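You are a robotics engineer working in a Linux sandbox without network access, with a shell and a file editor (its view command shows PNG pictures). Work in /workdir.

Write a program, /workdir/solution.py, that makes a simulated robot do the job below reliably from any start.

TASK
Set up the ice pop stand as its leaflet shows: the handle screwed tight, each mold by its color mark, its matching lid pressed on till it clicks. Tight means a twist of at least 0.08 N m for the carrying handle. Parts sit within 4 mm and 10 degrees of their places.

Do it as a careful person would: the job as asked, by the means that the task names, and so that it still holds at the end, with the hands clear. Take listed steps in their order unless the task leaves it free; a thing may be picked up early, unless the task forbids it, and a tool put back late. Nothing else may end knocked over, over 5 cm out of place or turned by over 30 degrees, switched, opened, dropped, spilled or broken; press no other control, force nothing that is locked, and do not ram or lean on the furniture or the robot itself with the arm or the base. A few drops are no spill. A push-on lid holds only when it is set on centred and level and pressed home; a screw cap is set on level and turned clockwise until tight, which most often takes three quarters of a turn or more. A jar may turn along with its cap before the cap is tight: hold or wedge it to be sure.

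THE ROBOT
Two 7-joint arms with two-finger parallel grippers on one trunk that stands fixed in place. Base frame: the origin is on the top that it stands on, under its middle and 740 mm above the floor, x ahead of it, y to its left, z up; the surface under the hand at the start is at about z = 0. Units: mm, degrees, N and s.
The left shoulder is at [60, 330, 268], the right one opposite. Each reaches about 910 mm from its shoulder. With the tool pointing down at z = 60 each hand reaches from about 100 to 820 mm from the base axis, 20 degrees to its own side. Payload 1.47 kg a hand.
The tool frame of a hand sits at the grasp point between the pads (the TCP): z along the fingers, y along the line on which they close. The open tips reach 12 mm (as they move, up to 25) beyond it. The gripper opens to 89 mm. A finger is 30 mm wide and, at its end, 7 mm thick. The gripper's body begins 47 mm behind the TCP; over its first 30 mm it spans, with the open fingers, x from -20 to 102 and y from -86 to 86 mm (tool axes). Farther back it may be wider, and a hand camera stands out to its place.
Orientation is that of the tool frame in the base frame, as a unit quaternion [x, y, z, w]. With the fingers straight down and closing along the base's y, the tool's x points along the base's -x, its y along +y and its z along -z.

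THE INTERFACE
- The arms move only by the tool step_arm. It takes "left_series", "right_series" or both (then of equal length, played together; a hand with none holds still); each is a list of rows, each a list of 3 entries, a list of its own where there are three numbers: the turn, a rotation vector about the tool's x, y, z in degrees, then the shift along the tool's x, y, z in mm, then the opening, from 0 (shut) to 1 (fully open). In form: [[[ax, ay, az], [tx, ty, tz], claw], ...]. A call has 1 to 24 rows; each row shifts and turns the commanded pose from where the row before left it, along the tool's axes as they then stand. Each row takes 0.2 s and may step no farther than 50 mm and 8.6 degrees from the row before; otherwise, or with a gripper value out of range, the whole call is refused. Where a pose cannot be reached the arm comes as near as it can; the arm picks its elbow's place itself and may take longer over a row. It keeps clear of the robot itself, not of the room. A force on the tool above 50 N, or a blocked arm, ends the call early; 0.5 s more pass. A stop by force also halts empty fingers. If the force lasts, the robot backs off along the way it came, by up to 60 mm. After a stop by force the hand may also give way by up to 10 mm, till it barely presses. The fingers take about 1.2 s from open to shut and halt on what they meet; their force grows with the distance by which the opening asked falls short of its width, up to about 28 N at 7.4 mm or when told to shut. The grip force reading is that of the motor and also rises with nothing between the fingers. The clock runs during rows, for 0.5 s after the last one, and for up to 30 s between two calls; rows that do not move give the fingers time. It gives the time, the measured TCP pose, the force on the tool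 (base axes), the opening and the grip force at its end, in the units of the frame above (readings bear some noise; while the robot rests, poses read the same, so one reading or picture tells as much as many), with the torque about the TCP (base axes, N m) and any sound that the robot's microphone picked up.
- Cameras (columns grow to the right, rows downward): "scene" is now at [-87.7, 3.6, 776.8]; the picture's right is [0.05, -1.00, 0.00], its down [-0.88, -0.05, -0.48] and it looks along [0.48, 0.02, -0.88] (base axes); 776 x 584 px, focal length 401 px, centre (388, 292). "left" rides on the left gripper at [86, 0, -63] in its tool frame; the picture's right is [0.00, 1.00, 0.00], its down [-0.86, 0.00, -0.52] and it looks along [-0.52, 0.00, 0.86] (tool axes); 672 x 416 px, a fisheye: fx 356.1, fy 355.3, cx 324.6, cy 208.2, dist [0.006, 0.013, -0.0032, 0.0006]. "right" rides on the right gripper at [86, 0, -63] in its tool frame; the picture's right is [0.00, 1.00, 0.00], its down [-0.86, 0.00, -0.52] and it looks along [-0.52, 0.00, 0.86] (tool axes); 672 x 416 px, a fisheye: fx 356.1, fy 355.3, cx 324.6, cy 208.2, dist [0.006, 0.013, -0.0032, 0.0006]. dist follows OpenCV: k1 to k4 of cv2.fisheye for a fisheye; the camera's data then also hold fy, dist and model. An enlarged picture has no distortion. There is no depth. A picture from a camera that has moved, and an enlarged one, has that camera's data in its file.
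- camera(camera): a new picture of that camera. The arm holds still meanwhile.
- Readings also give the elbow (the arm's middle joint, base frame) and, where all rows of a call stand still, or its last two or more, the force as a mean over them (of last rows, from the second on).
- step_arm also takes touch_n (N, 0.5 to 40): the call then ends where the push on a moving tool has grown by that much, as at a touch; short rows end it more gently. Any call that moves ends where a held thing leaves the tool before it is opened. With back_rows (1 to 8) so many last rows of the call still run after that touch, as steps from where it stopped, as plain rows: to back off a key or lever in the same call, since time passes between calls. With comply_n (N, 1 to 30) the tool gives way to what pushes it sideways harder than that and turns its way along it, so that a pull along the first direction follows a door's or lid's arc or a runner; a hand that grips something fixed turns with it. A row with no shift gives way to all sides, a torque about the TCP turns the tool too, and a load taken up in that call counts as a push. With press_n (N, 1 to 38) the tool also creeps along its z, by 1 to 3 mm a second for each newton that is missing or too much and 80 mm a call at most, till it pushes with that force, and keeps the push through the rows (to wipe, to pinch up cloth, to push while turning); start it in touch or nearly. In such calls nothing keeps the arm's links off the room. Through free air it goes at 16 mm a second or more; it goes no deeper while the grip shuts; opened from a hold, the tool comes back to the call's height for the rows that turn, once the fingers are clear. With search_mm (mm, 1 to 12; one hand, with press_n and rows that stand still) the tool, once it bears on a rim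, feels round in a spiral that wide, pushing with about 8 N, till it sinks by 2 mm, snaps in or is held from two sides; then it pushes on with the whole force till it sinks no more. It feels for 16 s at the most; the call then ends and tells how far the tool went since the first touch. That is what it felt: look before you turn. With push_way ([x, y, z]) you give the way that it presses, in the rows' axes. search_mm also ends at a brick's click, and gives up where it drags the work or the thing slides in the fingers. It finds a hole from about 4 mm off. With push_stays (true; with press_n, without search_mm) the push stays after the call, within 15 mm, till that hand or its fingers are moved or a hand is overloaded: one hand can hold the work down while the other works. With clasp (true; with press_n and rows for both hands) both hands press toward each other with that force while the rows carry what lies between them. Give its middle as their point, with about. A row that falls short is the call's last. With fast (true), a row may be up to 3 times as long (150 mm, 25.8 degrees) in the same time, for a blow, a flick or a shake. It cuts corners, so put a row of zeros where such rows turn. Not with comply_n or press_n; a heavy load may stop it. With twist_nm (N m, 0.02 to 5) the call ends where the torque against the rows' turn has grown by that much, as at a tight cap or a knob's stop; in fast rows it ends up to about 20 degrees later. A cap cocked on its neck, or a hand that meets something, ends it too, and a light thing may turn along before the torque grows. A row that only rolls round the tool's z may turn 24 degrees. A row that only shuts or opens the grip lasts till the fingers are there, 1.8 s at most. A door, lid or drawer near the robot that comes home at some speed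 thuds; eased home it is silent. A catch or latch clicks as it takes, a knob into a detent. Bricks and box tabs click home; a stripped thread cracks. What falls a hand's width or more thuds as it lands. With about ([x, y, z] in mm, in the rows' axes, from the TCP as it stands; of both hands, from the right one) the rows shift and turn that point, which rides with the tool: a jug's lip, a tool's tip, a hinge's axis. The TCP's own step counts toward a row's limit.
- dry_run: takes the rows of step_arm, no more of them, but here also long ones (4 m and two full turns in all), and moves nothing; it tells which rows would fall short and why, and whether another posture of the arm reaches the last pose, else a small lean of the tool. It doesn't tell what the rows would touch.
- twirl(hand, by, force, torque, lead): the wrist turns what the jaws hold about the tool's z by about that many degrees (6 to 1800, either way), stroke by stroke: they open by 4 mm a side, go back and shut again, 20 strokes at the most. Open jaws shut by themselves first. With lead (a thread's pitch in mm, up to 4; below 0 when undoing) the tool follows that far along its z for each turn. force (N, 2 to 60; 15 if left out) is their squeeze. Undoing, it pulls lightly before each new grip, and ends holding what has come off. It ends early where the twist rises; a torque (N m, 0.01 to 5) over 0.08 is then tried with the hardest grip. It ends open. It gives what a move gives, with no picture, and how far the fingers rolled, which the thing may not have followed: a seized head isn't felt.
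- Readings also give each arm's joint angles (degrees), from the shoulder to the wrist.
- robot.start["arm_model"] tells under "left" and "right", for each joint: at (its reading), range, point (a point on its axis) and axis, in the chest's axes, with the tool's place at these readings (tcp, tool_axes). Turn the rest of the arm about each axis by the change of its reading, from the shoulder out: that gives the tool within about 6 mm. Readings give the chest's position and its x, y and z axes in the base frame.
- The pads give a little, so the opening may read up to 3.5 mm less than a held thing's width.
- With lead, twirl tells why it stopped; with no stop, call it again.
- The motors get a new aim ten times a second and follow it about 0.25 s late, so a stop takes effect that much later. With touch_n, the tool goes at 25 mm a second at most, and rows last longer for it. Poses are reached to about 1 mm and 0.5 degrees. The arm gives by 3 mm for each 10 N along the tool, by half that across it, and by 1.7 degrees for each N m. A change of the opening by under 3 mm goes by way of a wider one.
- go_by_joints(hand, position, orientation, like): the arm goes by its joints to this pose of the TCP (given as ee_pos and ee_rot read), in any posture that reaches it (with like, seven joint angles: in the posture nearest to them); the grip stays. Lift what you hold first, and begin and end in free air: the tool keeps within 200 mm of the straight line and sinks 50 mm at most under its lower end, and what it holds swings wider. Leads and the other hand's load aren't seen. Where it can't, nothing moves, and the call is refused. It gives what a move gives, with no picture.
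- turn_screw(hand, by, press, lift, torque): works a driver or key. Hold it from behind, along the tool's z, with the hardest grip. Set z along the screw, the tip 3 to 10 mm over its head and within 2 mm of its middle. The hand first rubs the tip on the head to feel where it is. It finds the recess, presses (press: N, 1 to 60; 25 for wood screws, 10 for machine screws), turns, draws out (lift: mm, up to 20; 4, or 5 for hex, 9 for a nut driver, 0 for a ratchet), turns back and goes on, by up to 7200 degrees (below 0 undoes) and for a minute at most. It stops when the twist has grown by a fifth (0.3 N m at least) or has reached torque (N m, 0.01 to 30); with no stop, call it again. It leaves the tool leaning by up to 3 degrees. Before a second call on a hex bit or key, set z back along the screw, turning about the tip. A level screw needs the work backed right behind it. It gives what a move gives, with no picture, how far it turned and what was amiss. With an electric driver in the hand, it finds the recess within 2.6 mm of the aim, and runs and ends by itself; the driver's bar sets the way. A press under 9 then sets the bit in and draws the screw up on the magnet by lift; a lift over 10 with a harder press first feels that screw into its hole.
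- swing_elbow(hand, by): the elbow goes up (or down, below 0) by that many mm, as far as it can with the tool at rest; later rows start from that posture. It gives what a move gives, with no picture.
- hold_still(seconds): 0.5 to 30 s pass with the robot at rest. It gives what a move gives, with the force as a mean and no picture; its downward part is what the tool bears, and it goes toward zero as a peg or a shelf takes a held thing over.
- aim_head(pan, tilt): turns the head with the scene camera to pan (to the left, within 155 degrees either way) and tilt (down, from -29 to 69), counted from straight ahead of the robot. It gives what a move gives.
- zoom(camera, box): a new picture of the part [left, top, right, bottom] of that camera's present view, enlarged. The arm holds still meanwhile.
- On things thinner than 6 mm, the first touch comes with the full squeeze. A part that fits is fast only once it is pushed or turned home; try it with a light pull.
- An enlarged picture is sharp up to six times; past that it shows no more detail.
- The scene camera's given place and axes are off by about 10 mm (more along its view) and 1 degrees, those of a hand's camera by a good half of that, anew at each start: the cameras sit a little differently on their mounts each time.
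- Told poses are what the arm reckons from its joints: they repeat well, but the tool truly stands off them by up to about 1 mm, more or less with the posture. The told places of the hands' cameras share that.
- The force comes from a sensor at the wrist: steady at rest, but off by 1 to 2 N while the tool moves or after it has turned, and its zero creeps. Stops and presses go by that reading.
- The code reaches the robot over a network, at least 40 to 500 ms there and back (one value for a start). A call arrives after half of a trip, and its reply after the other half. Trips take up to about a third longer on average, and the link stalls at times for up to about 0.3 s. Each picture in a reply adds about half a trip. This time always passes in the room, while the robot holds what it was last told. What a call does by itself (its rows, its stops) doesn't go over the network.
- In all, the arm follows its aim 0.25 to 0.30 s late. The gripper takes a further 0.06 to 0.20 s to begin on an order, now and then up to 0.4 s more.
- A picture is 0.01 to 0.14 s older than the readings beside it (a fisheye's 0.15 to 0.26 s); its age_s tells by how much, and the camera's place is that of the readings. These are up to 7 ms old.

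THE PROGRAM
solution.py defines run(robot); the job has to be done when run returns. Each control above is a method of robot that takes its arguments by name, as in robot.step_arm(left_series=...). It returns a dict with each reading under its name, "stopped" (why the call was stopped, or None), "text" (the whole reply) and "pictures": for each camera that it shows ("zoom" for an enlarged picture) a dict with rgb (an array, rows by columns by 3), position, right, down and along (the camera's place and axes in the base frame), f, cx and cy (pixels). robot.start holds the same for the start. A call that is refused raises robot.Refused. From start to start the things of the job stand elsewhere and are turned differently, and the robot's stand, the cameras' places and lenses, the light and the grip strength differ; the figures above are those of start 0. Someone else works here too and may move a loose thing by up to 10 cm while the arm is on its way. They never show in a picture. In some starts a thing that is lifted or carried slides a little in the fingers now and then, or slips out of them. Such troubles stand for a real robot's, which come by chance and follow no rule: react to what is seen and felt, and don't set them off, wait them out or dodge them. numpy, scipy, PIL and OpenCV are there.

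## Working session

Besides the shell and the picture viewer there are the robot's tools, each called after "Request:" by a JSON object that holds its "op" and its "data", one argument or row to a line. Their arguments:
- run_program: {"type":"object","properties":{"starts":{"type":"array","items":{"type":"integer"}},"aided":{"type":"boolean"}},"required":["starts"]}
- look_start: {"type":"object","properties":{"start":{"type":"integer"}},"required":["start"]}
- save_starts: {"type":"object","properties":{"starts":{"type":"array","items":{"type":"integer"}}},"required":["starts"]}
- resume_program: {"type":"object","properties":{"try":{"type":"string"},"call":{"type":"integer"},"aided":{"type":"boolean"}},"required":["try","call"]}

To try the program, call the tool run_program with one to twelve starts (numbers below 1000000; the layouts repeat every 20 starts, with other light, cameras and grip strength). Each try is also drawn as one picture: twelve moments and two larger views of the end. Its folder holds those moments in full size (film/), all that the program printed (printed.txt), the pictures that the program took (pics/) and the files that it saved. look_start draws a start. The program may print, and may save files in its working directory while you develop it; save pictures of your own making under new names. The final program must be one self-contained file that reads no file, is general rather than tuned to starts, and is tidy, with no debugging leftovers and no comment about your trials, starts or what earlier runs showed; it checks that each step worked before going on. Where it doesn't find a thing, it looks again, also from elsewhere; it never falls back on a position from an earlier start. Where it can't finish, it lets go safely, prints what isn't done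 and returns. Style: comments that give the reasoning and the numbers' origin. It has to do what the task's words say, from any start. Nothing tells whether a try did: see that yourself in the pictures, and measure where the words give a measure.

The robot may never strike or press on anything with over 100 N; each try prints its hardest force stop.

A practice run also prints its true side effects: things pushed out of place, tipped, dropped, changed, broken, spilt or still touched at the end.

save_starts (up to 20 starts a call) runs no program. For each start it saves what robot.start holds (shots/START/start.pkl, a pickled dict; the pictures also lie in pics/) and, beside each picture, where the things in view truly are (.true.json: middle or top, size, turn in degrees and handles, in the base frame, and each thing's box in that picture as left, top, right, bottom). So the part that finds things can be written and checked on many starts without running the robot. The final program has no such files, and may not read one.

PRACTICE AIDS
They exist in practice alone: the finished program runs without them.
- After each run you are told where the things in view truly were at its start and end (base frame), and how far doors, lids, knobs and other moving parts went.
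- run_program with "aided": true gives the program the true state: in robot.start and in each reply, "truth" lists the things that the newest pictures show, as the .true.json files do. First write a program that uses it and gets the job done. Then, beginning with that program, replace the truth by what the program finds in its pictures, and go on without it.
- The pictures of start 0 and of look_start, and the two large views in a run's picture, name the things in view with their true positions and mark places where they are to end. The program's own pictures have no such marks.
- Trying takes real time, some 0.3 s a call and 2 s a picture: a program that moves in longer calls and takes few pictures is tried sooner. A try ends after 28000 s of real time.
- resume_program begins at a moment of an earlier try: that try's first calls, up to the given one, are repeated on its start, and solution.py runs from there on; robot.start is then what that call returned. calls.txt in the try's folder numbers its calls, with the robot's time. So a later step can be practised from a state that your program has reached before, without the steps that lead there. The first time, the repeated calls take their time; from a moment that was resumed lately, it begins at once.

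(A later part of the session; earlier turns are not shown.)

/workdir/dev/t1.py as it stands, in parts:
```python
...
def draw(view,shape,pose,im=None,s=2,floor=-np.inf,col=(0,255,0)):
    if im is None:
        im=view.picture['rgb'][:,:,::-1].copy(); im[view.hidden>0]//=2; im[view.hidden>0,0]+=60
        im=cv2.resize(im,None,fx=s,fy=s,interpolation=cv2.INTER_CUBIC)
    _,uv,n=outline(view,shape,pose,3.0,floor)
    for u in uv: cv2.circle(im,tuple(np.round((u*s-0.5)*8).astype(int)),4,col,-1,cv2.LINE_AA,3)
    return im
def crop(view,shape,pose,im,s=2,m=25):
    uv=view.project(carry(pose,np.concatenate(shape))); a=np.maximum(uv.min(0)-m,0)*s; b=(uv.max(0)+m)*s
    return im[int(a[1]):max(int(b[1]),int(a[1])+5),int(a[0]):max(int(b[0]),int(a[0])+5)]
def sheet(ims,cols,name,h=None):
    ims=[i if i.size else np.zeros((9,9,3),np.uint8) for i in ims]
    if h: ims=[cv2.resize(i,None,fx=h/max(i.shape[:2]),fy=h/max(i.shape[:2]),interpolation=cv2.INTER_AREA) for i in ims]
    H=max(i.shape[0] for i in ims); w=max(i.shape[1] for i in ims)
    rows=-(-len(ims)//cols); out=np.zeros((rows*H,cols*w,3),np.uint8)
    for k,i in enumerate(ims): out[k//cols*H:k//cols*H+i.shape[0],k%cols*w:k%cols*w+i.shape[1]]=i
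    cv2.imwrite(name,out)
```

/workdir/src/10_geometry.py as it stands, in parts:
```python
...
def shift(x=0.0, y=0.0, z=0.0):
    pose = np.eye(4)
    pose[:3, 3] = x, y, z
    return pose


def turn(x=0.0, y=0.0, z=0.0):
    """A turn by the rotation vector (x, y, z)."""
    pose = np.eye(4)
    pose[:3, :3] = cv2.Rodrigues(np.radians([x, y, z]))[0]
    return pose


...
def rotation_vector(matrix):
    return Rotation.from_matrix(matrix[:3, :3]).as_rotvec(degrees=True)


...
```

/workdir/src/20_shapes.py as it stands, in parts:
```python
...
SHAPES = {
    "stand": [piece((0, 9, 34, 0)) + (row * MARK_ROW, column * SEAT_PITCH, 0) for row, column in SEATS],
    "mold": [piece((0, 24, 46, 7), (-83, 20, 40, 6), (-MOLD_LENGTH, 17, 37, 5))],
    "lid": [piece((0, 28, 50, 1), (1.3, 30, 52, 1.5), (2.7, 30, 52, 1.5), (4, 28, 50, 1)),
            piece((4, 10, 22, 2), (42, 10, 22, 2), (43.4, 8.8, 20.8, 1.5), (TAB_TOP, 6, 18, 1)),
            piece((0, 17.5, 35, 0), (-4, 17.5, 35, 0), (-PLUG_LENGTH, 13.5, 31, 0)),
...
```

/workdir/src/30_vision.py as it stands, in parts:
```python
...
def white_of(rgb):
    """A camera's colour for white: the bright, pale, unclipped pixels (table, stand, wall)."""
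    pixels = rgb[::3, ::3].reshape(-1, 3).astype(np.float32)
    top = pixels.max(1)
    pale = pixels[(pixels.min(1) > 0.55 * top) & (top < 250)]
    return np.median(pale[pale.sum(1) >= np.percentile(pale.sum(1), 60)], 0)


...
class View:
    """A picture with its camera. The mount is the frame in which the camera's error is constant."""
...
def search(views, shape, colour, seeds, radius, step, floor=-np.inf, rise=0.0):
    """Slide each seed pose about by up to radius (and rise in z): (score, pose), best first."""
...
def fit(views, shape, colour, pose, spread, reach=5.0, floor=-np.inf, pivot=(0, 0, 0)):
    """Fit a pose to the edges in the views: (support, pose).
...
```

```bash
cd /workdir && cat src/10_geometry.py src/20_shapes.py src/30_vision.py
```

```text
import itertools

import cv2
import numpy as np
from scipy.optimize import least_squares, linear_sum_assignment
from scipy.spatial.transform import Rotation

# ---------------------------------------------------------------------------
# Poses: 4 x 4 matrices; mm and degrees throughout
# ---------------------------------------------------------------------------


def shift(x=0.0, y=0.0, z=0.0):
    pose = np.eye(4)
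    pose[:3, 3] = x, y, z
    return pose


def turn(x=0.0, y=0.0, z=0.0):
    """A turn by the rotation vector (x, y, z)."""
    pose = np.eye(4)
    pose[:3, :3] = cv2.Rodrigues(np.radians([x, y, z]))[0]
    return pose


def inverse(pose):
    return np.linalg.inv(pose)


def carry(pose, points):
    """Points given in a pose's own frame, in the frame that the pose is given in."""
    return np.asarray(points, float) @ pose[:3, :3].T + pose[:3, 3]


def rotation_vector(matrix):
    return Rotation.from_matrix(matrix[:3, :3]).as_rotvec(degrees=True)


def nudge(pose, change, pivot=None):
    """The pose shifted by change[:3] and turned by change[3:] about a pivot, in the outer axes."""
    pivot = pose[:3, 3] if pivot is None else pivot
    return shift(*(pivot + change[:3])) @ turn(*change[3:]) @ shift(*-pivot) @ pose


def heading(pose):
    """How far a pose is turned about the vertical, read off its y axis."""
    return np.degrees(np.arctan2(-pose[0, 1], pose[1, 1]))


def angle_between(a, b):
    return np.degrees(np.arctan2(np.linalg.norm(np.cross(a, b)), np.dot(a, b)))


def distance(a, b):
    return np.linalg.norm(a[:3, 3] - b[:3, 3])


def pointing_down(yaw=0.0, lean=0.0):
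    """The tool from above. At yaw 0 its camera is on the -x side; it leans toward the camera."""
    return turn(z=yaw) @ turn(y=180.0 - lean)


# ---------------------------------------------------------------------------
# The parts, measured in close-up pictures. Each has z up as it is fitted, y along its width
# and x across it; a shape is a list of convex pieces, each given by its corner points.
# ---------------------------------------------------------------------------

LEAFLET_ORDER = ("yellow", "blue", "pink", "purple", "black", "green")

STAND_TOP = 37.0        # the stand's frame is in the middle of its top face
SLOT_DEPTH = 29.5
STUD_HEIGHT = 12.0
SEATS = [(row, column) for row in (1, -1) for column in (-1, 0, 1)]
SEAT_PITCH = 66.0
SLOT_ROW = 32.0
MARK_ROW = 50.5
MOLD_LENGTH = 85.0      # a mold's frame is in the middle of its rim
STICK_LENGTH = 62.0     # a lid's frame is under its plate
PLUG_LENGTH = 6.0
TAB_TOP = 44.0
HANDLE_LENGTH = 143.0   # the handle's frame is in the mouth of its socket
BOARD_TOP = 10.0
RACK_TOP = 80.0


def piece(*levels):
    """A convex piece through rounded rectangles, each (z, size in x, size in y, corner radius)."""
    points = []
    for z, size_x, size_y, radius in levels:
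        for quarter, (sx, sy) in enumerate(((1, 1), (-1, 1), (-1, -1), (1, -1))):
            for angle in np.radians(90.0 * quarter + np.linspace(0, 90, 7 if radius else 1)):
                points.append((sx * (size_x / 2 - radius) + radius * np.cos(angle),
                               sy * (size_y / 2 - radius) + radius * np.sin(angle), z))
    return np.array(points)


def turned_piece(*levels):
    """A round convex piece through circles, each (z, diameter)."""
    return piece(*[(z, size, size, size / 2) for z, size in levels])


SHAPES = {
    "stand": [piece((0, 9, 34, 0)) + (row * MARK_ROW, column * SEAT_PITCH, 0) for row, column in SEATS],
    "mold": [piece((0, 24, 46, 7), (-83, 20, 40, 6), (-MOLD_LENGTH, 17, 37, 5))],
    "lid": [piece((0, 28, 50, 1), (1.3, 30, 52, 1.5), (2.7, 30, 52, 1.5), (4, 28, 50, 1)),
            piece((4, 10, 22, 2), (42, 10, 22, 2), (43.4, 8.8, 20.8, 1.5), (TAB_TOP, 6, 18, 1)),
            piece((0, 17.5, 35, 0), (-4, 17.5, 35, 0), (-PLUG_LENGTH, 13.5, 31, 0)),
            piece((-PLUG_LENGTH, 3, 11, 0), (-59, 3, 11, 0), (-STICK_LENGTH, 1.5, 6, 0))],
    "handle": [turned_piece((0, 16), (14, 16), (15, 14)),
               turned_piece((15, 12), (116, 12)),
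               turned_piece((115, 20), (119, 32), (137, 32), (HANDLE_LENGTH, 24))],
}


# ---------------------------------------------------------------------------
# Vision: a known shape is searched for by the contrast along its outline, then fitted to edges
# ---------------------------------------------------------------------------

# Hue and saturation after white balance. Wood and grey are there to compete with the parts.
TINTS = {"yellow": (47, 0.88), "blue": (227, 0.72), "pink": (333, 0.58), "purple": (268, 0.61),
         "green": (133, 0.61), "wood": (34, 0.53), "shaded wood": (29, 0.66), "grey": (0, 0.0)}
DARK = 0.36             # black parts show about 0.23 of white, shaded white 0.5 and more


def white_of(rgb):
    """A camera's colour for white: the bright, pale, unclipped pixels (table, stand, wall)."""
    pixels = rgb[::3, ::3].reshape(-1, 3).astype(np.float32)
    top = pixels.max(1)
    pale = pixels[(pixels.min(1) > 0.55 * top) & (top < 250)]
    return np.median(pale[pale.sum(1) >= np.percentile(pale.sum(1), 60)], 0)


def sample(image, uv):
    """Interpolated values of an image at an array (rows, columns, 2) of pixel positions."""
    return cv2.remap(image, uv.astype(np.float32) - 0.5, None, cv2.INTER_LINEAR,
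                     borderMode=cv2.BORDER_REPLICATE)


class View:
    """A picture with its camera. The mount is the frame in which the camera's error is constant."""

    def __init__(self, picture, mount, white, error=np.zeros(6)):
        self.picture, self.mount = picture, mount
        self.image = cv2.GaussianBlur(picture["rgb"].astype(np.float32) / white, (0, 0), 0.7)
        self.hidden = np.zeros(self.image.shape[:2], np.uint8)
        self.maps = {}
        self.correct(error)

    def correct(self, error):
        """Put the camera where it truly is: off its told place by a shift and a turn."""
        told = np.array([self.picture[axis] for axis in ("right", "down", "along")])
        self.origin = self.picture["position"] + self.mount @ error[:3]
        self.axes = told @ turn(*(self.mount @ error[3:]))[:3, :3].T

    def project(self, points):
        lens = self.picture
        x, y, z = np.moveaxis((points - self.origin) @ self.axes.T, -1, 0)
        if lens.get("model") == "fisheye":
            radius = np.hypot(x, y) + 1e-9
            angle = np.arctan2(radius, z)
            scale = angle * np.polyval([*lens["dist"][::-1], 1.0], angle ** 2) / radius
        else:
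            scale = 1.0 / np.maximum(z, 1.0)
        return np.stack([lens["cx"] + lens["f"] * x * scale,
                         lens["cy"] + lens.get("fy", lens["f"]) * y * scale], -1)

    def slopes(self, points):
        """Pixels per mm that each point moves along the base's axes: (points, 2, 3)."""
        here = self.project(points)
        return np.stack([self.project(points + 0.1 * axis) - here for axis in np.eye(3)], -1) / 0.1

    def pixels_per_mm(self, point):
        return self.picture["f"] / np.linalg.norm(point - self.origin)

    def shows(self, uv, border=4):
        """Which pixel positions are in the picture and not hidden."""
        rows, columns = self.hidden.shape
        u, v = np.moveaxis(uv, -1, 0)
        inside = (u > border) & (u < columns - border) & (v > border) & (v < rows - border)
        return inside & (self.hidden[np.clip(v, 0, rows - 1).astype(int),
                                     np.clip(u, 0, columns - 1).astype(int)] == 0)

    def hide(self, pieces, margin=4):
        """Leave out what these convex pieces (base frame) cover, with a margin in pixels."""
        for points in pieces:
            if ((points - self.origin) @ self.axes[2]).min() > 5:
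                hull = cv2.convexHull(np.round(self.project(points)).astype(np.int32))
                cv2.fillConvexPoly(self.hidden, hull, 1)
                cv2.polylines(self.hidden, [hull], True, 1, 2 * margin + 1)

    def likeness(self, colour, blur=0.0):
        """For each pixel, from 0 to 1, how much it is of this colour; "any" is any of the six."""
        if not self.maps:
            hue, saturation, value = cv2.split(cv2.cvtColor(self.image, cv2.COLOR_RGB2HSV))
            # The darkest pixels are mostly grain, so their tint counts for less.
            tint = saturation * value / (value + 0.02) * np.exp(1j * np.radians(hue))
            votes = {name: np.exp(-np.abs(tint - s * np.exp(1j * np.radians(h))) ** 2 / 0.04)
                     for name, (h, s) in TINTS.items()}
            votes["black"] = votes["grey"] / (1 + np.exp(np.minimum((value - DARK) / 0.04, 30)))
            total = sum(votes[name] for name in TINTS) + 1e-9
            for name in LEAFLET_ORDER:
                self.maps[name, 0.0] = (votes[name] / total).astype(np.float32)
            self.maps["any", 0.0] = sum(self.maps[name, 0.0] for name in LEAFLET_ORDER)
        blur = round(float(blur), 1)
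        if (colour, blur) not in self.maps:
            sharp = self.image if colour is None else self.maps[colour, 0.0]
            self.maps[colour, blur] = cv2.GaussianBlur(sharp, (0, 0), blur) if blur else sharp
        return self.maps[colour, blur]


def outline(view, shape, pose, spacing, floor=-np.inf):
    """Points on a shape's silhouette above a floor, with their pixels and outward normals."""
    pieces = [carry(pose, points) for points in shape]
    # Hulls are taken in a flat picture aimed at the shape, where straight edges stay straight.
    ahead = np.concatenate(pieces).mean(0) - view.origin
    ahead /= np.linalg.norm(ahead)
    side = np.cross(view.axes[1], ahead)
    basis = np.array([side, np.cross(ahead, side), ahead])

    def flatten(points):
        x = (points - view.origin) @ basis.T
        return view.picture["f"] * x[:, :2] / np.maximum(x[:, 2:], 1.0)

    hulls = []
    for points in pieces:
        ring = cv2.convexHull(flatten(points).astype(np.float32), returnPoints=False).ravel()
        hulls.append(points[np.append(ring, ring[0])])
    rims = [flatten(hull) for hull in hulls]
    all_points, all_ways = [], []
    for own, (hull, rim) in enumerate(zip(hulls, rims)):
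        run = np.append(0, np.cumsum(np.linalg.norm(np.diff(rim, axis=0), axis=1)))
        at = np.arange(spacing / 2, run[-1], spacing)
        points = np.stack([np.interp(at, run, hull[:, i]) for i in range(3)], 1)
        ways = np.diff(hull, axis=0)[np.searchsorted(run, at, "right") - 1]
        keep = points[:, 2] > floor
        for other in rims[:own] + rims[own + 1:]:
            edge = np.diff(other, axis=0)
            off = flatten(points)[:, None] - other[:-1]
            depth = (edge[:, 0] * off[..., 1] - edge[:, 1] * off[..., 0]) / (np.hypot(*edge.T) + 1e-9)
            keep &= depth.min(1) < -1.5
        all_points.append(points[keep])
        all_ways.append(ways[keep])
    points, ways = np.concatenate(all_points), np.concatenate(all_ways)
    uv = view.project(points)
    along = view.project(points + 0.1 * ways / np.linalg.norm(ways, axis=1)[:, None]) - uv
    normals = np.stack([along[:, 1], -along[:, 0]], 1) / (np.hypot(*along.T)[:, None] + 1e-12)
    return points, uv, normals


def contrast(view, shape, colour, pose, offsets, step, floor):
    """How well the outline parts the shape from its ground, for each of many small shifts."""
    scale = view.pixels_per_mm(pose[:3, 3])
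    points, uv, normals = outline(view, shape, pose, 4.0 * scale, floor)
    if not len(points):
        return np.zeros(len(offsets))
    uv = uv + np.einsum("pij,oj->opi", view.slopes(points), offsets)
    reach = max(1.5, 0.6 * step * scale)
    image = view.likeness(colour, 0.5 * round(reach))
    across = sample(image, uv - reach * normals) - sample(image, uv + reach * normals)
    if colour is None:
        # White and steel have no colour of their own: any clean edge along the outline counts,
        # however faint, but print and wood grain, which also change along it, do not.
        way = 1.5 * reach * normals[:, ::-1] * (1, -1)
        along = np.linalg.norm(sample(image, uv - way) - sample(image, uv + way), axis=2)
        across = np.linalg.norm(across, axis=2)
        across = (across - along) / (across + along + 0.04)
    seen = view.shows(uv)
    # A mostly hidden outline must not win on the strength of a few points.
    return (across * seen).sum(1) / np.maximum(seen.sum(1), 0.7 * len(points))


def search(views, shape, colour, seeds, radius, step, floor=-np.inf, rise=0.0):
    """Slide each seed pose about by up to radius (and rise in z): (score, pose), best first."""
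    flat = np.arange(-(radius // step), radius // step + 1) * step
    upright = np.arange(-(rise // step), rise // step + 1) * step
    offsets = np.array(list(itertools.product(flat, flat, upright)))
    found = []
    for seed in seeds:
        score = np.mean([contrast(view, shape, colour, seed, offsets, step, floor) for view in views], 0)
        found.append((float(score.max()), shift(*offsets[score.argmax()]) @ seed))
    return sorted(found, key=lambda item: -item[0])


def edges(view, shape, colour, pose, reach, floor=-np.inf):
    """The picture's edges within reach (pixels) of the outline.

    Gives the outline's points, normals and matched pixels, and how clear each match is (0 to 1).
    """
    points, uv, normals = outline(view, shape, pose, 3.0, floor)
    seen = view.shows(uv)
    points, uv, normals = points[seen], uv[seen], normals[seen]
    if not len(points):
        return points, normals, uv, np.zeros(0)
    reach = int(np.ceil(reach))
    offsets = np.arange(-reach - 3, reach + 4)
    lines = uv[:, None] + offsets[:, None] * normals[:, None]
    way = 1.5 * normals[:, None, ::-1] * (1, -1)
    profile = np.mean([sample(view.image, lines + side * way) for side in (-1, 0, 1)], 0)
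    rise = np.linalg.norm(profile[:, 2:] - profile[:, :-2], axis=2)
    before, here, after = rise[:, 1:-3], rise[:, 2:-2], rise[:, 3:-1]
    clear = here / (here + 0.04) * (here >= before) * (here > after)
    if colour is not None:
        like = sample(view.likeness(colour), lines)
        inside, outside = np.maximum(like[:, :-6], like[:, 1:-5]), np.minimum(like[:, 6:], like[:, 5:-1])
        clear *= np.clip(1.5 * (inside - outside), 0, 1)
    best = (clear * np.exp(-0.5 * (offsets[3:-3] / (reach + 1.0)) ** 2)).argmax(1)
    at = np.arange(len(points)), best
    bend = np.minimum(before[at] - 2 * here[at] + after[at], -1e-6)
    offset = best - reach + np.clip(0.5 * (before[at] - after[at]) / bend, -0.5, 0.5)
    return points, normals, uv + offset[:, None] * normals, clear[at]


def fit(views, shape, colour, pose, spread, reach=5.0, floor=-np.inf, pivot=(0, 0, 0)):
    """Fit a pose to the edges in the views: (support, pose).

    spread tells how far the pose may be off (mm along and degrees about the base's axes, round
    the pivot in the shape's frame); reach, how far off (mm) edges are looked for at first.
    The support is the share of the outline in view that ends up on a clear edge.
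    """
    change, guess, pivot = np.zeros(6), pose, carry(pose, pivot)
    stiffness = np.diag(1.0 / np.square(spread))
    support = 0.0
    for share in (1.0, 1.0, 0.7, 0.5, 0.35, 0.25, 0.0, 0.0, 0.0):
        matrix, pull, hits = stiffness.copy(), -stiffness @ change, []
        for view in views:
            pixels = max(2.0, share * reach * view.pixels_per_mm(pivot))
            points, normals, found, clear = edges(view, shape, colour, pose, pixels, floor)
            if not len(points):
                continue
            miss = ((found - view.project(points)) * normals).sum(1)
            slope = np.einsum("pi,pij->pj", normals, view.slopes(points))
            slope = np.hstack([slope, np.radians(np.cross(points - pivot - change[:3], slope))])
            # Neighbouring points err together, so each counts as if good to 2 pixels only.
            weight = clear / (1 + (miss / (0.4 * pixels)) ** 2) / 4.0
            matrix += slope.T @ (weight[:, None] * slope)
            pull += slope.T @ (weight * miss)
            hits.append((np.abs(miss) < 1.5) & (clear > 0.3))
        if sum(map(len, hits)) < 15:
            return 0.0, guess
        change += np.linalg.solve(matrix, pull)
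        pose = nudge(guess, change, pivot)
        support = float(np.concatenate(hits).mean())
    return support, pose


def patches(view, colour, height, area, count):
    """Middles of the largest patches of a colour, taken to lie at a height, within an area."""
    step = 4.0
    x, y = np.meshgrid(np.arange(*area[0], step), np.arange(*area[1], step), indexing="ij")
    points = np.stack([x, y, np.full_like(x, height)], -1)
    uv = view.project(points)
    amount = cv2.GaussianBlur(sample(view.likeness(colour, 1.0), uv) * view.shows(uv), (0, 0), 10 / step)
    found = []
    while len(found) < count and amount.max() > 0.25:
        found.append(points[np.unravel_index(amount.argmax(), amount.shape)])
        amount[np.linalg.norm(points - found[-1], axis=2) < 40] = 0
    return found
```

```bash
cd /workdir && cat dev/xlib.py dev/t1.py dev/build.sh dev/rect.py
```

```text
import numpy as np, pickle, cv2, json, time
from scipy.spatial.transform import Rotation as Rot
np.set_printoptions(precision=2, suppress=True, linewidth=200)
def rot(axis, deg):
    v=np.zeros(3); v['xyz'.index(axis)]=np.radians(deg); return Rot.from_rotvec(v).as_matrix()
def frame(R=None,p=(0,0,0)):
    T=np.eye(4)
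    if R is not None: T[:3,:3]=R
    T[:3,3]=p; return T
DOWN=np.diag([-1.,1,-1])
def down(p,yaw=0,tilt=0,roll=0):
    # tilt>0: gripper leans toward its camera side
    return frame(rot('z',yaw)@rot('y',-tilt)@rot('x',roll)@DOWN,p)
class X:
    def __init__(s,robot):
        s.robot=robot; s.last=dict(robot.start); s.claw={'left':1.,'right':1.}; s.log=[]
    def call(s,name,**kw):
        r=getattr(s.robot,name)(**kw)
        s.last.update(r); return r
    def pose(s,h):
        return frame(Rot.from_quat(s.last[h+'_ee_rot']).as_matrix(),s.last[h+'_ee_pos'])
    def rows(s,h,goals,mm=40,deg=8,n=None):
        T=s.pose(h); out=[]
        for G in goals:
            rv=Rot.from_matrix(T[:3,:3].T@G[:3,:3]).as_rotvec(); d=G[:3,3]-T[:3,3]
            k=n or max(1,int(np.ceil(max(np.linalg.norm(d)/mm,np.degrees(np.linalg.norm(rv))/deg))))
            for i in range(k):
                R=T[:3,:3]@Rot.from_rotvec(rv*i/k).as_matrix()
                out.append([np.degrees(rv/k).tolist(),(R.T@d/k).tolist(),s.claw[h]])
            T=G
        return out
    def move(s,h,*goals,mm=40,deg=8,quiet=False,**kw):
        rows=s.rows(h,goals,mm,deg)
        for i in range(0,len(rows),24):
            r=s.call('step_arm',**{h+'_series':rows[i:i+24]},**kw)
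            if r['stopped']: break
        E=np.linalg.inv(goals[-1])@s.pose(h)
        if not quiet: print(h,'t',r['t'],'pos',r[h+'_ee_pos'],'err',E[:3,3],np.degrees(Rot.from_matrix(E[:3,:3]).as_rotvec()),'F',r[h+'_wrist_force'],'q',r[h+'_joint angles'],'w',r[h+'_grip_width'],r['stopped'] or '')
        return r
    def grip(s,h,c,n=1):
        s.claw[h]=c
        r=s.call('step_arm',**{h+'_series':[[[0,0,0],[0,0,0],c]]*n})
        print(h,'grip',c,'t',r['t'],r[h+'_grip_width'],r[h+'_grip_force'],r[h+'_wrist_force'],r[h+'_ee_pos'],r['stopped'] or ''); return r
    def shot(s,cam,box=None,tag=''):
        r=s.robot.zoom(camera=cam,box=[int(b) for b in box]) if box is not None else s.robot.camera(camera=cam)
        p=dict(r['pictures']['zoom' if box is not None else cam]); p['cam']=cam; p['tag']=tag
        p['left']=s.pose('left'); p['right_T']=s.pose('right'); p['truth']=r.get('truth'); p['w']=(s.last['left_grip_width'],s.last['right_grip_width'])
        s.log.append(p); return p
    def save(s,name='log.pkl'):
        pickle.dump(s.log,open(name,'wb'))
def proj(p,P):
    P=np.atleast_2d(P)-p['position']; x,y,z=P@p['right'],P@p['down'],P@p['along']
    if p.get('model')=='fisheye':
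        r=np.hypot(x,y)+1e-12; th=np.arctan2(r,z); k=p['dist']; t2=th*th
        d=th*(1+t2*(k[0]+t2*(k[1]+t2*(k[2]+t2*k[3]))))/r
        return np.c_[p['cx']+p['f']*x*d,p['cy']+p['fy']*y*d]
    return np.c_[p['cx']+p['f']*x/z,p['cy']+p['f']*y/z]
def unproj(p,uv,z):
    uv=np.atleast_2d(np.array(uv,float)); x=(uv[:,0]-p['cx'])/p['f']; y=(uv[:,1]-p['cy'])/p.get('fy',p['f']); w=np.ones_like(x)
    if p.get('model')=='fisheye':
        d=np.hypot(x,y)+1e-12; th=d.copy(); k=p['dist']
        for _ in range(8):
            t2=th*th; th=d/(1+t2*(k[0]+t2*(k[1]+t2*(k[2]+t2*k[3]))))
        x,y,w=x/d*np.sin(th),y/d*np.sin(th),np.cos(th)
    D=np.outer(x,p['right'])+np.outer(y,p['down'])+np.outer(w,p['along'])
    return p['position']+D*((z-p['position'][2])/D[:,2])[:,None]
class Kin:
    def __init__(s,start,h):
        m=start['arm_model'][h]; C=np.array(start['chest axes']).T; c=np.array(start['chest position'])
        s.q0=np.radians(m['at']); s.lim=np.radians(m['range'])
        s.pt=np.array(m['point'])@C.T+c; s.ax=np.array(m['axis'])@C.T; s.ax/=np.linalg.norm(s.ax,axis=1)[:,None]
        s.T0=frame(Rot.from_matrix(C@np.array(m['tool_axes']).T).as_matrix(),C@np.array(m['tcp'])+c)
    def fk(s,q):
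        R=np.eye(3); t=np.zeros(3); P=np.zeros((7,3)); A=np.zeros((7,3))
        for i in range(7):
            P[i]=R@s.pt[i]+t; A[i]=R@s.ax[i]
            Ri=cv2.Rodrigues(s.ax[i]*(q[i]-s.q0[i]))[0]
            t=t+R@(s.pt[i]-Ri@s.pt[i]); R=R@Ri
        return frame(R@s.T0[:3,:3],R@s.T0[:3,3]+t),P,A
    def ik(s,G,q,it=60):
        q=q.copy()
        for _ in range(it):
            T,P,A=s.fk(q); e=np.r_[(G[:3,3]-T[:3,3])/300,cv2.Rodrigues(G[:3,:3]@T[:3,:3].T)[0].ravel()]
            if np.abs(e).max()<2e-4: return q,True
            J=np.r_[np.cross(A,T[:3,3]-P).T/300,A.T]
            dq=J.T@np.linalg.solve(J@J.T+1e-3*np.eye(6),e); dq*=min(1,0.3/np.abs(dq).max())
            q=np.clip(q+dq,s.lim[:,0],s.lim[:,1])
        return q,False
CAM=np.array([86,0,-63.])
def look(P,yaw,obl,dist):
    # camera axis obl degrees from the vertical, through P
    T=down([0,0,0],yaw,obl-31.2); a=T[:3,:3]@[-0.518,0,0.8554]
    T[:3,3]=np.array(P)-a*dist-T[:3,:3]@CAM; return T
def zoomat(x,cam,P,half,tag=''):
    h=cam; T=x.pose(h); s=x.robot.start['pictures'][h]; T0=frame(Rot.from_quat(x.robot.start[h+'_ee_rot']).as_matrix(),x.robot.start[h+'_ee_pos'])
    Pl=(T0@np.linalg.inv(T)@np.r_[P,1])[:3]; u=proj(s,Pl)[0]
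    b=[u[0]-half,u[1]-half*0.62,u[0]+half,u[1]+half*0.62]
    return x.shot(cam,b,tag)
import sys,pickle,json,time; sys.path.insert(0,'/workdir/dev')
from sol import *
np.set_printoptions(precision=2, suppress=True, linewidth=200)
def draw(view,shape,pose,im=None,s=2,floor=-np.inf,col=(0,255,0)):
    if im is None:
        im=view.picture['rgb'][:,:,::-1].copy(); im[view.hidden>0]//=2; im[view.hidden>0,0]+=60
        im=cv2.resize(im,None,fx=s,fy=s,interpolation=cv2.INTER_CUBIC)
    _,uv,n=outline(view,shape,pose,3.0,floor)
    for u in uv: cv2.circle(im,tuple(np.round((u*s-0.5)*8).astype(int)),4,col,-1,cv2.LINE_AA,3)
    return im
def crop(view,shape,pose,im,s=2,m=25):
    uv=view.project(carry(pose,np.concatenate(shape))); a=np.maximum(uv.min(0)-m,0)*s; b=(uv.max(0)+m)*s
    return im[int(a[1]):max(int(b[1]),int(a[1])+5),int(a[0]):max(int(b[0]),int(a[0])+5)]
def sheet(ims,cols,name,h=None):
    ims=[i if i.size else np.zeros((9,9,3),np.uint8) for i in ims]
    if h: ims=[cv2.resize(i,None,fx=h/max(i.shape[:2]),fy=h/max(i.shape[:2]),interpolation=cv2.INTER_AREA) for i in ims]
    H=max(i.shape[0] for i in ims); w=max(i.shape[1] for i in ims)
    rows=-(-len(ims)//cols); out=np.zeros((rows*H,cols*w,3),np.uint8)
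    for k,i in enumerate(ims): out[k//cols*H:k//cols*H+i.shape[0],k%cols*w:k%cols*w+i.shape[1]]=i
    cv2.imwrite(name,out)
#!/bin/bash
cd /workdir; cat src/*.py "$@" > solution.py; cat src/*.py > dev/sol.py; python3 -m py_compile solution.py
import sys; sys.path.insert(0,'/workdir/dev')
from xlib import *
def rect(p,O,U,V,ur,vr,s=3,grid=20,gain=1.0):
    u=np.arange(ur[0],ur[1],1/s); v=np.arange(vr[0],vr[1],1/s); uu,vv=np.meshgrid(u,v)
    P=np.array(O)+uu.reshape(-1,1)*np.array(U)+vv.reshape(-1,1)*np.array(V)
    m=proj(p,P).reshape(len(v),len(u),2).astype(np.float32)-0.5*0
    im=cv2.remap(np.ascontiguousarray(p['rgb'][:,:,::-1]),m[...,0],m[...,1],cv2.INTER_LINEAR)
    im=(255*(im/255.)**(1/gain)).astype(np.uint8)
    if grid:
        ov=im.copy()
        for a in range(int(np.ceil(ur[0]/grid))*grid,int(ur[1]),grid):
            X_=int((a-ur[0])*s); cv2.line(ov,(X_,0),(X_,im.shape[0]),(0,0,255) if a==0 else (255,255,0),1); cv2.putText(im,str(a),(X_+1,10),0,.35,(0,255,255))
        for a in range(int(np.ceil(vr[0]/grid))*grid,int(vr[1]),grid):
            Y=int((a-vr[0])*s); cv2.line(ov,(0,Y),(im.shape[1],Y),(0,0,255) if a==0 else (255,255,0),1); cv2.putText(im,str(a),(1,Y-1),0,.35,(0,255,255))
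        im=cv2.addWeighted(im,.65,ov,.35,0)
    return im
def sheet(ims,cols,name,scale=1):
    ims=[cv2.resize(i,None,fx=scale,fy=scale,interpolation=cv2.INTER_AREA) if scale!=1 else i for i in ims]
    h=max(i.shape[0] for i in ims); w=max(i.shape[1] for i in ims)
    rows=-(-len(ims)//cols); out=np.zeros((rows*h,cols*w,3),np.uint8)
    for k,i in enumerate(ims): out[k//cols*h:k//cols*h+i.shape[0],k%cols*w:k%cols*w+i.shape[1]]=i
    cv2.imwrite(name,out)
def bgr(p): return np.ascontiguousarray(p['rgb'][:,:,::-1])
```

View /workdir/start0/pics/000_scene.png

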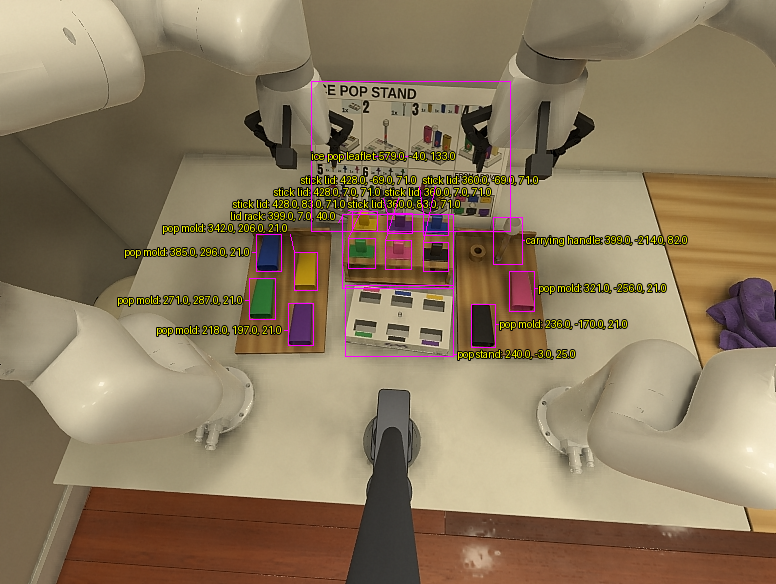

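```bash
cd /workdir && cat dev/t2.py dev/t3.py dev/e2.py dev/e3.py dev/e4.py dev/e5.py dev/e6.py; ls runs runs/005_start6 runs/007_start6; cat shots/0/pics/*scene*.true.json | head -c 5000
```

```text
from t1 import *
L=pickle.load(open('runs/005_start6/log.pkl','rb')); g0,c0=pickle.load(open('dev/cal6.pkl','rb'))
w=white_of(L[0]['rgb']); print(w)
V=[View(p,p['right_T'][:3,:3],w,c0) for p in L]
S=[v for v in V if v.picture['tag']=='stand']
stand=shift(303,-7,37)
for v in S:
    t=time.time(); s,P=fit([v],SHAPES['stand'],'any',stand,[10,10,10,3,3,3]); print(round(s,2),P[:3,3],rotation_vector(P),round(time.time()-t,2))
def cal(free):
    err=c0.copy(); x=np.r_[303,-7,37,0,err,66,50.5,34,9,1,1,np.zeros(3*len(S))]
    base=[dict(v.picture) for v in S]
    def shape(x): return [piece((0,x[13],x[12],0))+(r*x[11],c*x[10],0) for r,c in SEATS]
    def setup(x):
        for i,(v,b) in enumerate(zip(S,base)):
            v.picture=dict(b); v.picture['f']=b['f']*x[14]; v.picture['fy']=b['fy']*x[14]; v.picture['dist']=b['dist']+[x[15]-1,0,0,0]; v.correct(x[4:10]); v.origin=v.origin+x[16+3*i:19+3*i]
        return shift(*x[:3])@turn(z=x[3])
    for it in range(4):
        P=setup(x); M=[]
        for v in S:
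            pts,n,f,c=edges(v,shape(x),'any',P,3); q=carry(inverse(P),pts); r=np.sign(q[:,0]); k=np.round(q[:,1]/66)
            M.append((r,k,(q[:,0]-r*x[11])/x[13],(q[:,1]-k*x[10])/x[12],n,f,c))
        def res(x):
            P=setup(x); out=[]
            for v,(r,k,a,b,n,f,c) in zip(S,M):
                q=np.c_[r*x[11]+a*x[13],k*x[10]+b*x[12],0*a]; out.append(((v.project(carry(P,q))-f)*n).sum(1)*(c>0.3))
            return np.r_[np.concatenate(out),x[16:]/0.5,(x[14:16]-1)*free,(x[2]-37)*0.01]
        r=least_squares(res,x,loss='cauchy',f_scale=0.7); x=r.x
    print(x[:4],x[4:10],x[10:14],x[14:16]*100,np.std(r.fun)); print(x[16:].reshape(-1,3).T)
    for v,b in zip(S,base): v.picture=b
    return x
x=cal(1e4); cal(10)
pickle.dump(x[4:10],open('dev/cal6b.pkl','wb'))
from t1 import *
from PIL import Image
p=json.load(open('runs/002_start0/pics/007_zoom.json')); p={k:np.array(v) if isinstance(v,list) else v for k,v in p.items()}
p['rgb']=np.array(Image.open('runs/002_start0/pics/007_zoom.png'))[:,:,:3]
v=View(p,np.eye(3),white_of(p['rgb']))
r=search([v],SHAPES['stand'],'any',[shift(240,-3,37)@turn(z=-4)],30,2); print(r[0][0],r[0][1][:3,3])
s,P=fit([v],SHAPES['stand'],'any',r[0][1],[20,20,30,2,2,3]); print(s,P[:3,3],rotation_vector(P))
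def prof(y0,y1,x0,x1,z,axis):
    y=np.arange(y0,y1,.1); x=np.arange(x0,x1,.1); X,Y=np.meshgrid(x,y,indexing='ij')
    I=sample(v.image,v.project(carry(P,np.stack([X,Y,0*X+z],-1)))).mean(axis).mean(-1); g=np.gradient(I); t=(y if axis==0 else x)
    k=[i for i in range(1,len(g)-1) if abs(g[i])>abs(g[i-1]) and abs(g[i])>=abs(g[i+1]) and abs(g[i])>0.003]
    print([(round(float(t[i]),1),int(g[i]*1000)) for i in k])
print('top y');prof(-112,112,-58+12,-58+13,0,0)
print('slots y');prof(-112,112,-26,-23,0,0)
print('marks y');prof(-112,112,-52,-49,0,0)
print('x');prof(-10,10,-70,70,0,1)
print('x');prof(90,98,-70,70,0,1)
print('plate y');prof(-115,115,-59.7,-59,-34.5,0)
import rect
q=dict(p); q['cx']-=.5;q['cy']-=.5
a=rect.rect(q,carry(P,[0,0,-35]),-P[:3,1],-P[:3,0],(-115,-85),(40,70),20,5); b=rect.rect(q,carry(P,[0,0,-35]),-P[:3,1],-P[:3,0],(85,115),(40,70),20,5)
sheet([a,b],2,'pics/a.png')
def run(robot):
    x=X(robot); tr=robot.start['truth']
    S=np.array([t for t in tr if t['name']=='pop stand'][0]['centre']); S[2]=37
    x.move('left',down([400,330,330]))
    x.move('right',down([330,-100,300]))
    for yaw,obl,d in [(0,0,260),(0,31,260),(-90,10,260),(-90,35,260),(-180,30,300),(-180,0,300),(-135,0,240),(-90,50,230)]:
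        x.move('right',look(S,yaw,obl,d)); x.shot('right',tag='stand')
        p=zoomat(x,'right',S,60,'stud')
    print({k:v for k,v in p.items() if k not in('rgb','truth')})
    x.move('right',down([330,-200,300],-90))
    x.move('right',down([330,-200,300],0))
    M=[286,-170,21]
    x.move('right',look(M,0,0,200)); x.shot('right',tag='mold'); zoomat(x,'right',M,150,'moldz')
    x.move('right',look(M,0,50,230)); x.shot('right',tag='mold'); zoomat(x,'right',[245,-170,21],70,'moldz')
    H=np.array([t for t in tr if t['name']=='carrying handle'][0]['centre'])
    x.move('right',look(H,0,60,330)); x.shot('right',tag='handle'); zoomat(x,'right',H,150,'hz');zoomat(x,'right',H+[0,0,55],56,'hz');zoomat(x,'right',H-[0,0,60],56,'hz')
    x.save()
def brief(r):
    print('   |',' | '.join(l for l in r['text'].split('\n') if not any(k in l for k in('elbow','chest','head pan','left_','left j')))[:900])
def run(robot):
    x=X(robot); tr=robot.start['truth']
    S=np.array([t for t in tr if t['name']=='pop stand'][0]['centre']); S[2]=37
    H=np.array([t for t in tr if t['name']=='carrying handle'][0]['centre'])
    x.move('left',down([330,300,300],90))
    x.move('right',down([H[0],H[1],250],-90))
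    x.grip('right',0.65)
    G=down([H[0],H[1],155],-90)
    x.move('right',G,mm=20)
    for i in range(3): x.move('right',G)
    x.grip('right',0.); x.shot('right')
    x.move('right',down([H[0],H[1],260],-90),mm=20)
    brief(x.call('hold_still',seconds=1))
    x.move('right',down([S[0],S[1],260],-90))
    G=down([S[0],S[1],155-10+49+6],-90)
    x.move('right',G,mm=20);x.move('right',G)
    x.shot('right'); zoomat(x,'right',S+[0,0,15],56)
    x.move('left',look(S+[0,0,30],0,65,260)); zoomat(x,'left',S+[0,0,15],56)
    r=x.move('right',down([S[0],S[1],155-10+30],-90),mm=2,touch_n=3); brief(r)
    zoomat(x,'left',S+[0,0,15],56)
    r=x.call('step_arm',right_series=[[[0,0,0],[0,0,0],0]]*5,press_n=8,search_mm=4); brief(r)
    zoomat(x,'left',S+[0,0,15],56)
    for i in range(3):
        r=x.call('twirl',hand='right',by=720,force=15,torque=0.12,lead=1.25); brief(r)
        zoomat(x,'left',S+[0,0,15],56)
        if r['stopped']: break
    x.grip('right',0.65)
    T=x.pose('right'); T[2,3]+=60; x.move('right',T)
    x.shot('scene')
    x.save()
def brief(r,h='right'):
    o='left' if h=='right' else 'right'
    print('   |',' | '.join(l for l in r['text'].split('\n') if not any(k in l for k in('elbow','chest','head pan','joint','ee_rot',o+'_')))[:900])
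def tr(x=0,y=0,z=0): return frame(None,[x,y,z])
def run(robot):
    x=X(robot); print(robot.start.keys())
    x.last.update(x.call('hold_still',seconds=0.5)); x.claw['right']=0.65
    S=np.array([303,-7,37.])
    x.move('right',down([330,-150,300],-150))
    x.move('left',down([330,200,280],60),down([380,196,200],-3))
    x.grip('left',0.66)
    a=rot('z',-3)@[-1,0,0]; rim=np.array([391,195,21])+42.5*a
    Mf=frame(np.c_[np.cross([0,0,1],a),[0,0,1],a],rim)
    G=down(rim-55*a+[0,0,16],-3)
    x.move('left',tr(z=80)@G); x.shot('left')
    x.move('left',G,mm=10); x.grip('left',0); x.shot('left')
    AM=np.linalg.inv(x.pose('left'))@Mf
    x.move('left',tr(z=150)@G,mm=25); x.shot('left')
    A=down([330,190,190],90,-55)
    x.move('left',down([330,200,200],45,-20),A); x.shot('left')
    Mf=x.pose('left')@AM
    B=down(Mf[:3,3]+Mf[:3,2]*2,90,50)
    x.move('right',down([330,-100,300],-270),frame(B[:3,:3],B[:3,3]+Mf[:3,2]*70)); x.shot('right'); x.shot('scene',[250,150,450,300])
    r=x.move('right',B,mm=10); x.shot('right'); x.shot('left')
    r=x.grip('right',0); print(r['text'])
    x.grip('left',0.66); x.shot('right')
    BM=np.linalg.inv(x.pose('right'))@Mf
    x.move('left',x.pose('left')@tr(z=-70),mm=15)
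    x.move('left',down([300,300,280],90))
    def place(slot,yaw,z): 
        return frame(rot('z',yaw),[slot[0],slot[1],z])
    slot=S+rot('z',-1)@[32,-66,0]
    def tool(z):
        best=None
        for yw in(-1+90,-1-90):
            T=place(slot,yw,z)@np.linalg.inv(BM)
            if T[0,0]>0: return T
    x.move('right',down([320,100,290],-230,20),tool(290))
    x.move('right',tool(37+85+6),mm=25); x.shot('right'); x.shot('scene',[310,220,460,332])
    r=x.move('right',tool(80),mm=5,touch_n=4); brief(r); x.shot('right')
    x.grip('right',0.60); x.shot('right')
    x.move('right',tr(z=100)@x.pose('right'),mm=15); x.shot('right'); x.shot('scene',[310,220,460,332])
    x.save()
def brief(r,h='right'):
    o='left' if h=='right' else 'right'
    print('   |',' | '.join(l for l in r['text'].split('\n') if not any(k in l for k in('elbow','chest','head pan','joint','ee_rot',o+'_')))[:900])
def tr(x=0,y=0,z=0): return frame(None,[x,y,z])
def zz(x,cam,P,half,tag=''):
    p=x.shot(cam); u=proj(p,P)[0]; x.log.pop()
    return x.shot(cam,[u[0]-half,u[1]-half,u[0]+half,u[1]+half],tag)
def run(robot):
    x=X(robot)
    x.last.update(x.call('hold_still',seconds=0.5)); x.claw['right']=0.5
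    S=np.array([303,-7,37.])
    x.move('right',down([400,0,280],-90),down([478,83,220],0,15)); x.shot('right')
    G=down([478,83,117],0,15)
    x.move('right',G,mm=15); x.move('right',G); x.shot('right'); x.grip('right',0); x.shot('right')
    Lf=frame(None,[478,83,80]); BL=np.linalg.inv(x.pose('right'))@Lf
    r=x.move('right',tr(z=75)@G,mm=10); x.shot('right')
    def tool(p,yaw): return frame(rot('z',yaw),p)@np.linalg.inv(BL)
    x.move('right',tr(z=170)@G,tool([330,0,270],0))
    x.move('left',look([330,0,262],90,88,200)); zz(x,'left',[330,0,260],110,'lid side')
    x.move('right',tool([330,0,270],-90)); zz(x,'left',[330,0,260],110,'lid front');  zz(x,'left',[330,0,268],60,'lid front')
    x.move('right',tool([330,0,270],-180)); zz(x,'left',[330,0,268],60,'lid side')
    x.move('left',down([300,300,280],90))
    m=np.array([334.3,-72.5,92.5])
    x.move('right',tool(m+[3,0,170],-181),tool(m+[3,0,70],-181)); x.shot('right')
    x.move('right',tool(m+[0,0,15],-181),mm=10); x.shot('right'); x.shot('scene',[350,250,440,317])
    for z in (10,8,7,6,5,4,3,2,1,0,-1,-2,-3,-4,-5,-6,-7,-8,-9):
        x.move('right',tool(m+[0,0,z],-181),quiet=True); r=x.last; print(z,r['right_ee_pos'],r['right_wrist_force'],r['text'].split('\n')[-1] if 'head pan' not in r['text'].split('\n')[-1] else '')
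        if r['right_wrist_force'][2]>35: break
    x.shot('right'); x.shot('scene',[350,250,440,317])
    x.grip('right',0.45)
    x.move('right',tr(z=100)@x.pose('right'),mm=15); x.shot('right'); x.shot('scene',[350,250,440,317])
    x.save()
def tr(x=0,y=0,z=0): return frame(None,[x,y,z])
def run(robot):
    x=X(robot)
    x.last.update(x.call('hold_still',seconds=0.5)); x.claw['right']=0
    BL=np.linalg.inv(down([479.1,83.8,117.9],0,15))@frame(None,[478,83,80])
    x.call('aim_head',pan=0,tilt=45); sc=x.shot('scene')
    c=np.array([330,40,400.]); v=c-sc['position']; v/=np.linalg.norm(v)
    up=np.array([0,-1.,0]); up-=v*(up@v); up/=np.linalg.norm(up)
    R=np.c_[v,np.cross(up,v),up]
    u=proj(sc,c)[0]
    x.move('right',down([330,-40,380],-90))
    for k,Rk in enumerate((R,R@rot("z",-90),R@rot("z",-180))):
        T=frame(Rk,c)@np.linalg.inv(BL)
        if k==0 and T[2,0]<0: pass
        x.move('right',T); p=x.shot('scene',[u[0]-56,u[1]-42,u[0]+56,u[1]+42],'lid'); p['L']=x.pose('right')@BL
    x.save()
runs:
002_start0
003_start0
004_start0
005_start6
006_start6
007_start6
008_start6
009_start6

runs/005_start6:
calls.txt
film
film.png
log.pkl
pics
printed.txt
solution.py

runs/007_start6:
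calls.txt
film
film.png
log.pkl
pics
printed.txt
solution.py
{"time_s": 0.0, "things": [{"name": "pop stand", "centre": [240.0, -3.0, 25.0], "size": [210.0, 120.0, 49.0], "yaw": -94.0, "tilt": 0, "foot_top_z": [0.0, 49.0], "box": [345, 285, 453, 356]}, {"name": "pop mold", "centre": [218.0, 197.0, 21.0], "size": [46.0, 24.0, 85.0], "yaw": -86.0, "tilt": 89, "foot_top_z": [8.0, 34.0], "box": [288, 303, 313, 345]}, {"name": "pop mold", "centre": [342.0, 206.0, 21.0], "size": [46.0, 24.0, 85.0], "yaw": -86.0, "tilt": 89, "foot_top_z": [8.0, 34.0], "box": [294, 252, 317, 290]}, {"name": "pop mold", "centre": [271.0, 287.0, 21.0], "size": [46.0, 24.0, 85.0], "yaw": -86.0, "tilt": 89, "foot_top_z": [8.0, 34.0], "box": [249, 278, 275, 319]}, {"name": "pop mold", "centre": [385.0, 296.0, 21.0], "size": [46.0, 24.0, 85.0], "yaw": -86.0, "tilt": 89, "foot_top_z": [8.0, 34.0], "box": [256, 234, 281, 271]}, {"name": "pop mold", "centre": [236.0, -170.0, 21.0], "size": [46.0, 24.0, 85.0], "yaw": -90.0, "tilt": 89, "foot_top_z": [8.0, 34.0], "box": [471, 304, 495, 347]}, {"name": "pop mold", "centre": [321.0, -256.0, 21.0], "size": [46.0, 24.0, 85.0], "yaw": -90.0, "tilt": 89, "foot_top_z": [8.0, 34.0], "box": [509, 271, 534, 311]}, {"name": "stick lid", "centre": [360.0, 83.0, 71.0], "size": [52.0, 30.0, 106.0], "yaw": -90.0, "tilt": 0, "foot_top_z": [18.0, 124.0], "box": [348, 238, 375, 268]}, {"name": "stick lid", "centre": [360.0, 7.0, 71.0], "size": [52.0, 30.0, 106.0], "yaw": -90.0, "tilt": 0, "foot_top_z": [18.0, 124.0], "box": [385, 240, 411, 269]}, {"name": "stick lid", "centre": [360.0, -69.0, 71.0], "size": [52.0, 30.0, 106.0], "yaw": -90.0, "tilt": 0, "foot_top_z": [18.0, 124.0], "box": [423, 242, 448, 271]}, {"name": "stick lid", "centre": [428.0, 83.0, 71.0], "size": [52.0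, 30.0, 106.0], "yaw": -90.0, "tilt": 0, "foot_top_z": [18.0, 124.0], "box": [352, 211, 377, 231]}, {"name": "stick lid", "centre": [428.0, 7.0, 71.0], "size": [52.0, 30.0, 106.0], "yaw": -90.0, "tilt": 0, "foot_top_z": [18.0, 124.0], "box": [387, 213, 412, 233]}, {"name": "stick lid", "centre": [428.0, -69.0, 71.0], "size": [52.0, 30.0, 106.0], "yaw": -90.0, "tilt": 0, "foot_top_z": [18.0, 124.0], "box": [423, 214, 448, 235]}, {"name": "carrying handle", "centre": [399.0, -214.0, 82.0], "size": [32.0, 32.0, 143.0], "yaw": 177.0, "tilt": 0, "foot_top_z": [10.0, 153.0], "box": [493, 217, 522, 264]}, {"name": "lid rack", "centre": [399.0, 7.0, 40.0], "size": [230.0, 140.0, 80.0], "yaw": -90.0, "tilt": 0, "foot_top_z": [0.0, 80.0], "box": [342, 214, 453, 288]}, {"name": "ice pop leaflet", "centre": [579.0, -4.0, 133.0], "size": [420.0, 193.0, 265.0], "yaw": -91.0, "tilt": 0, "foot_top_z": [0.0, 265.0], "box": [311, 81, 510, 231]}]}
```

```bash
cd /workdir && cat > dev/t4.py <<'EOF'
from t1 import *
L=pickle.load(open('runs/005_start6/log.pkl','rb')); c0=pickle.load(open('dev/cal6b.pkl','rb'))
w=white_of(L[0]['rgb'])
V=[View(p,p['right_T'][:3,:3],w,c0) for p in L]
tr=L[-1]['truth']
print([(t['name'],t['centre'],t['yaw']) for t in tr])
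M=[v for v in V if v.picture['tag'] in('mold','moldz')]
pose=shift(286,-170,21)@turn(z=0)@turn(y=-90)@shift(z=42.5)
r=search(M,SHAPES['mold'],'black',[shift(286,-170,21)@turn(z=a)@turn(y=-90)@shift(z=42.5) for a in range(-12,13,4)],12,2)
print(r[0][0],r[0][1][:3,3])
s,P=fit(M,SHAPES['mold'],'black',r[0][1],[10,10,3,2,2,5]); print(s,P[:3,3],rotation_vector(P),P[:3,2])
ims=[crop(v,SHAPES['mold'],P,draw(v,SHAPES['mold'],P,s=2),s=2) for v in M]
sheet(ims,2,'pics/a.png',h=600)
H=[v for v in V if v.picture['tag'] in('handle','hz')]
h=[t for t in tr if t['name']=='carrying handle'][0]['centre']
s,P=fit(H,SHAPES['handle'],None,shift(h[0],h[1],10),[3,3,3,1,1,0.01],reach=3); print(s,P[:3,3],rotation_vector(P))
ims=[crop(v,SHAPES['handle'],P,draw(v,SHAPES['handle'],P,s=1),s=1) for v in H]
sheet(ims[1:],3,'pics/b.png',h=600)
EOF
cd /workdir && bash dev/build.sh && python3 dev/t4.py
```

```text
[('pop stand', [303.0, -7.0, 25.0], -90.0), ('pop mold', [267.0, 203.0, 21.0], -93.0), ('pop mold', [391.0, 195.0, 21.0], -93.0), ('pop mold', [332.0, 285.0, 21.0], -93.0), ('pop mold', [446.0, 278.0, 21.0], -93.0), ('pop mold', [286.0, -170.0, 21.0], -90.0), ('pop mold', [371.0, -256.0, 21.0], -90.0), ('stick lid', [410.0, 83.0, 71.0], -90.0), ('stick lid', [410.0, 7.0, 71.0], -90.0), ('stick lid', [410.0, -69.0, 71.0], -90.0), ('stick lid', [478.0, 83.0, 71.0], -90.0), ('stick lid', [478.0, 7.0, 71.0], -90.0), ('stick lid', [478.0, -69.0, 71.0], -90.0), ('carrying handle', [466.0, -192.0, 82.0], 16.0), ('handle board', [374.0, -213.0, 16.0], -90.0), ('lid rack', [449.0, 7.0, 40.0], -90.0)]
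0.3788612206405757 [ 243.5 -168.    21. ]
0.38871794871794874 [ 246.97 -169.02   19.32] [ -0.16 -83.64  -0.49] [-0.99  0.01  0.11]
0.7996146435452793 [ 463.32 -192.15   12.98] [0.08 0.01 0.  ]
```

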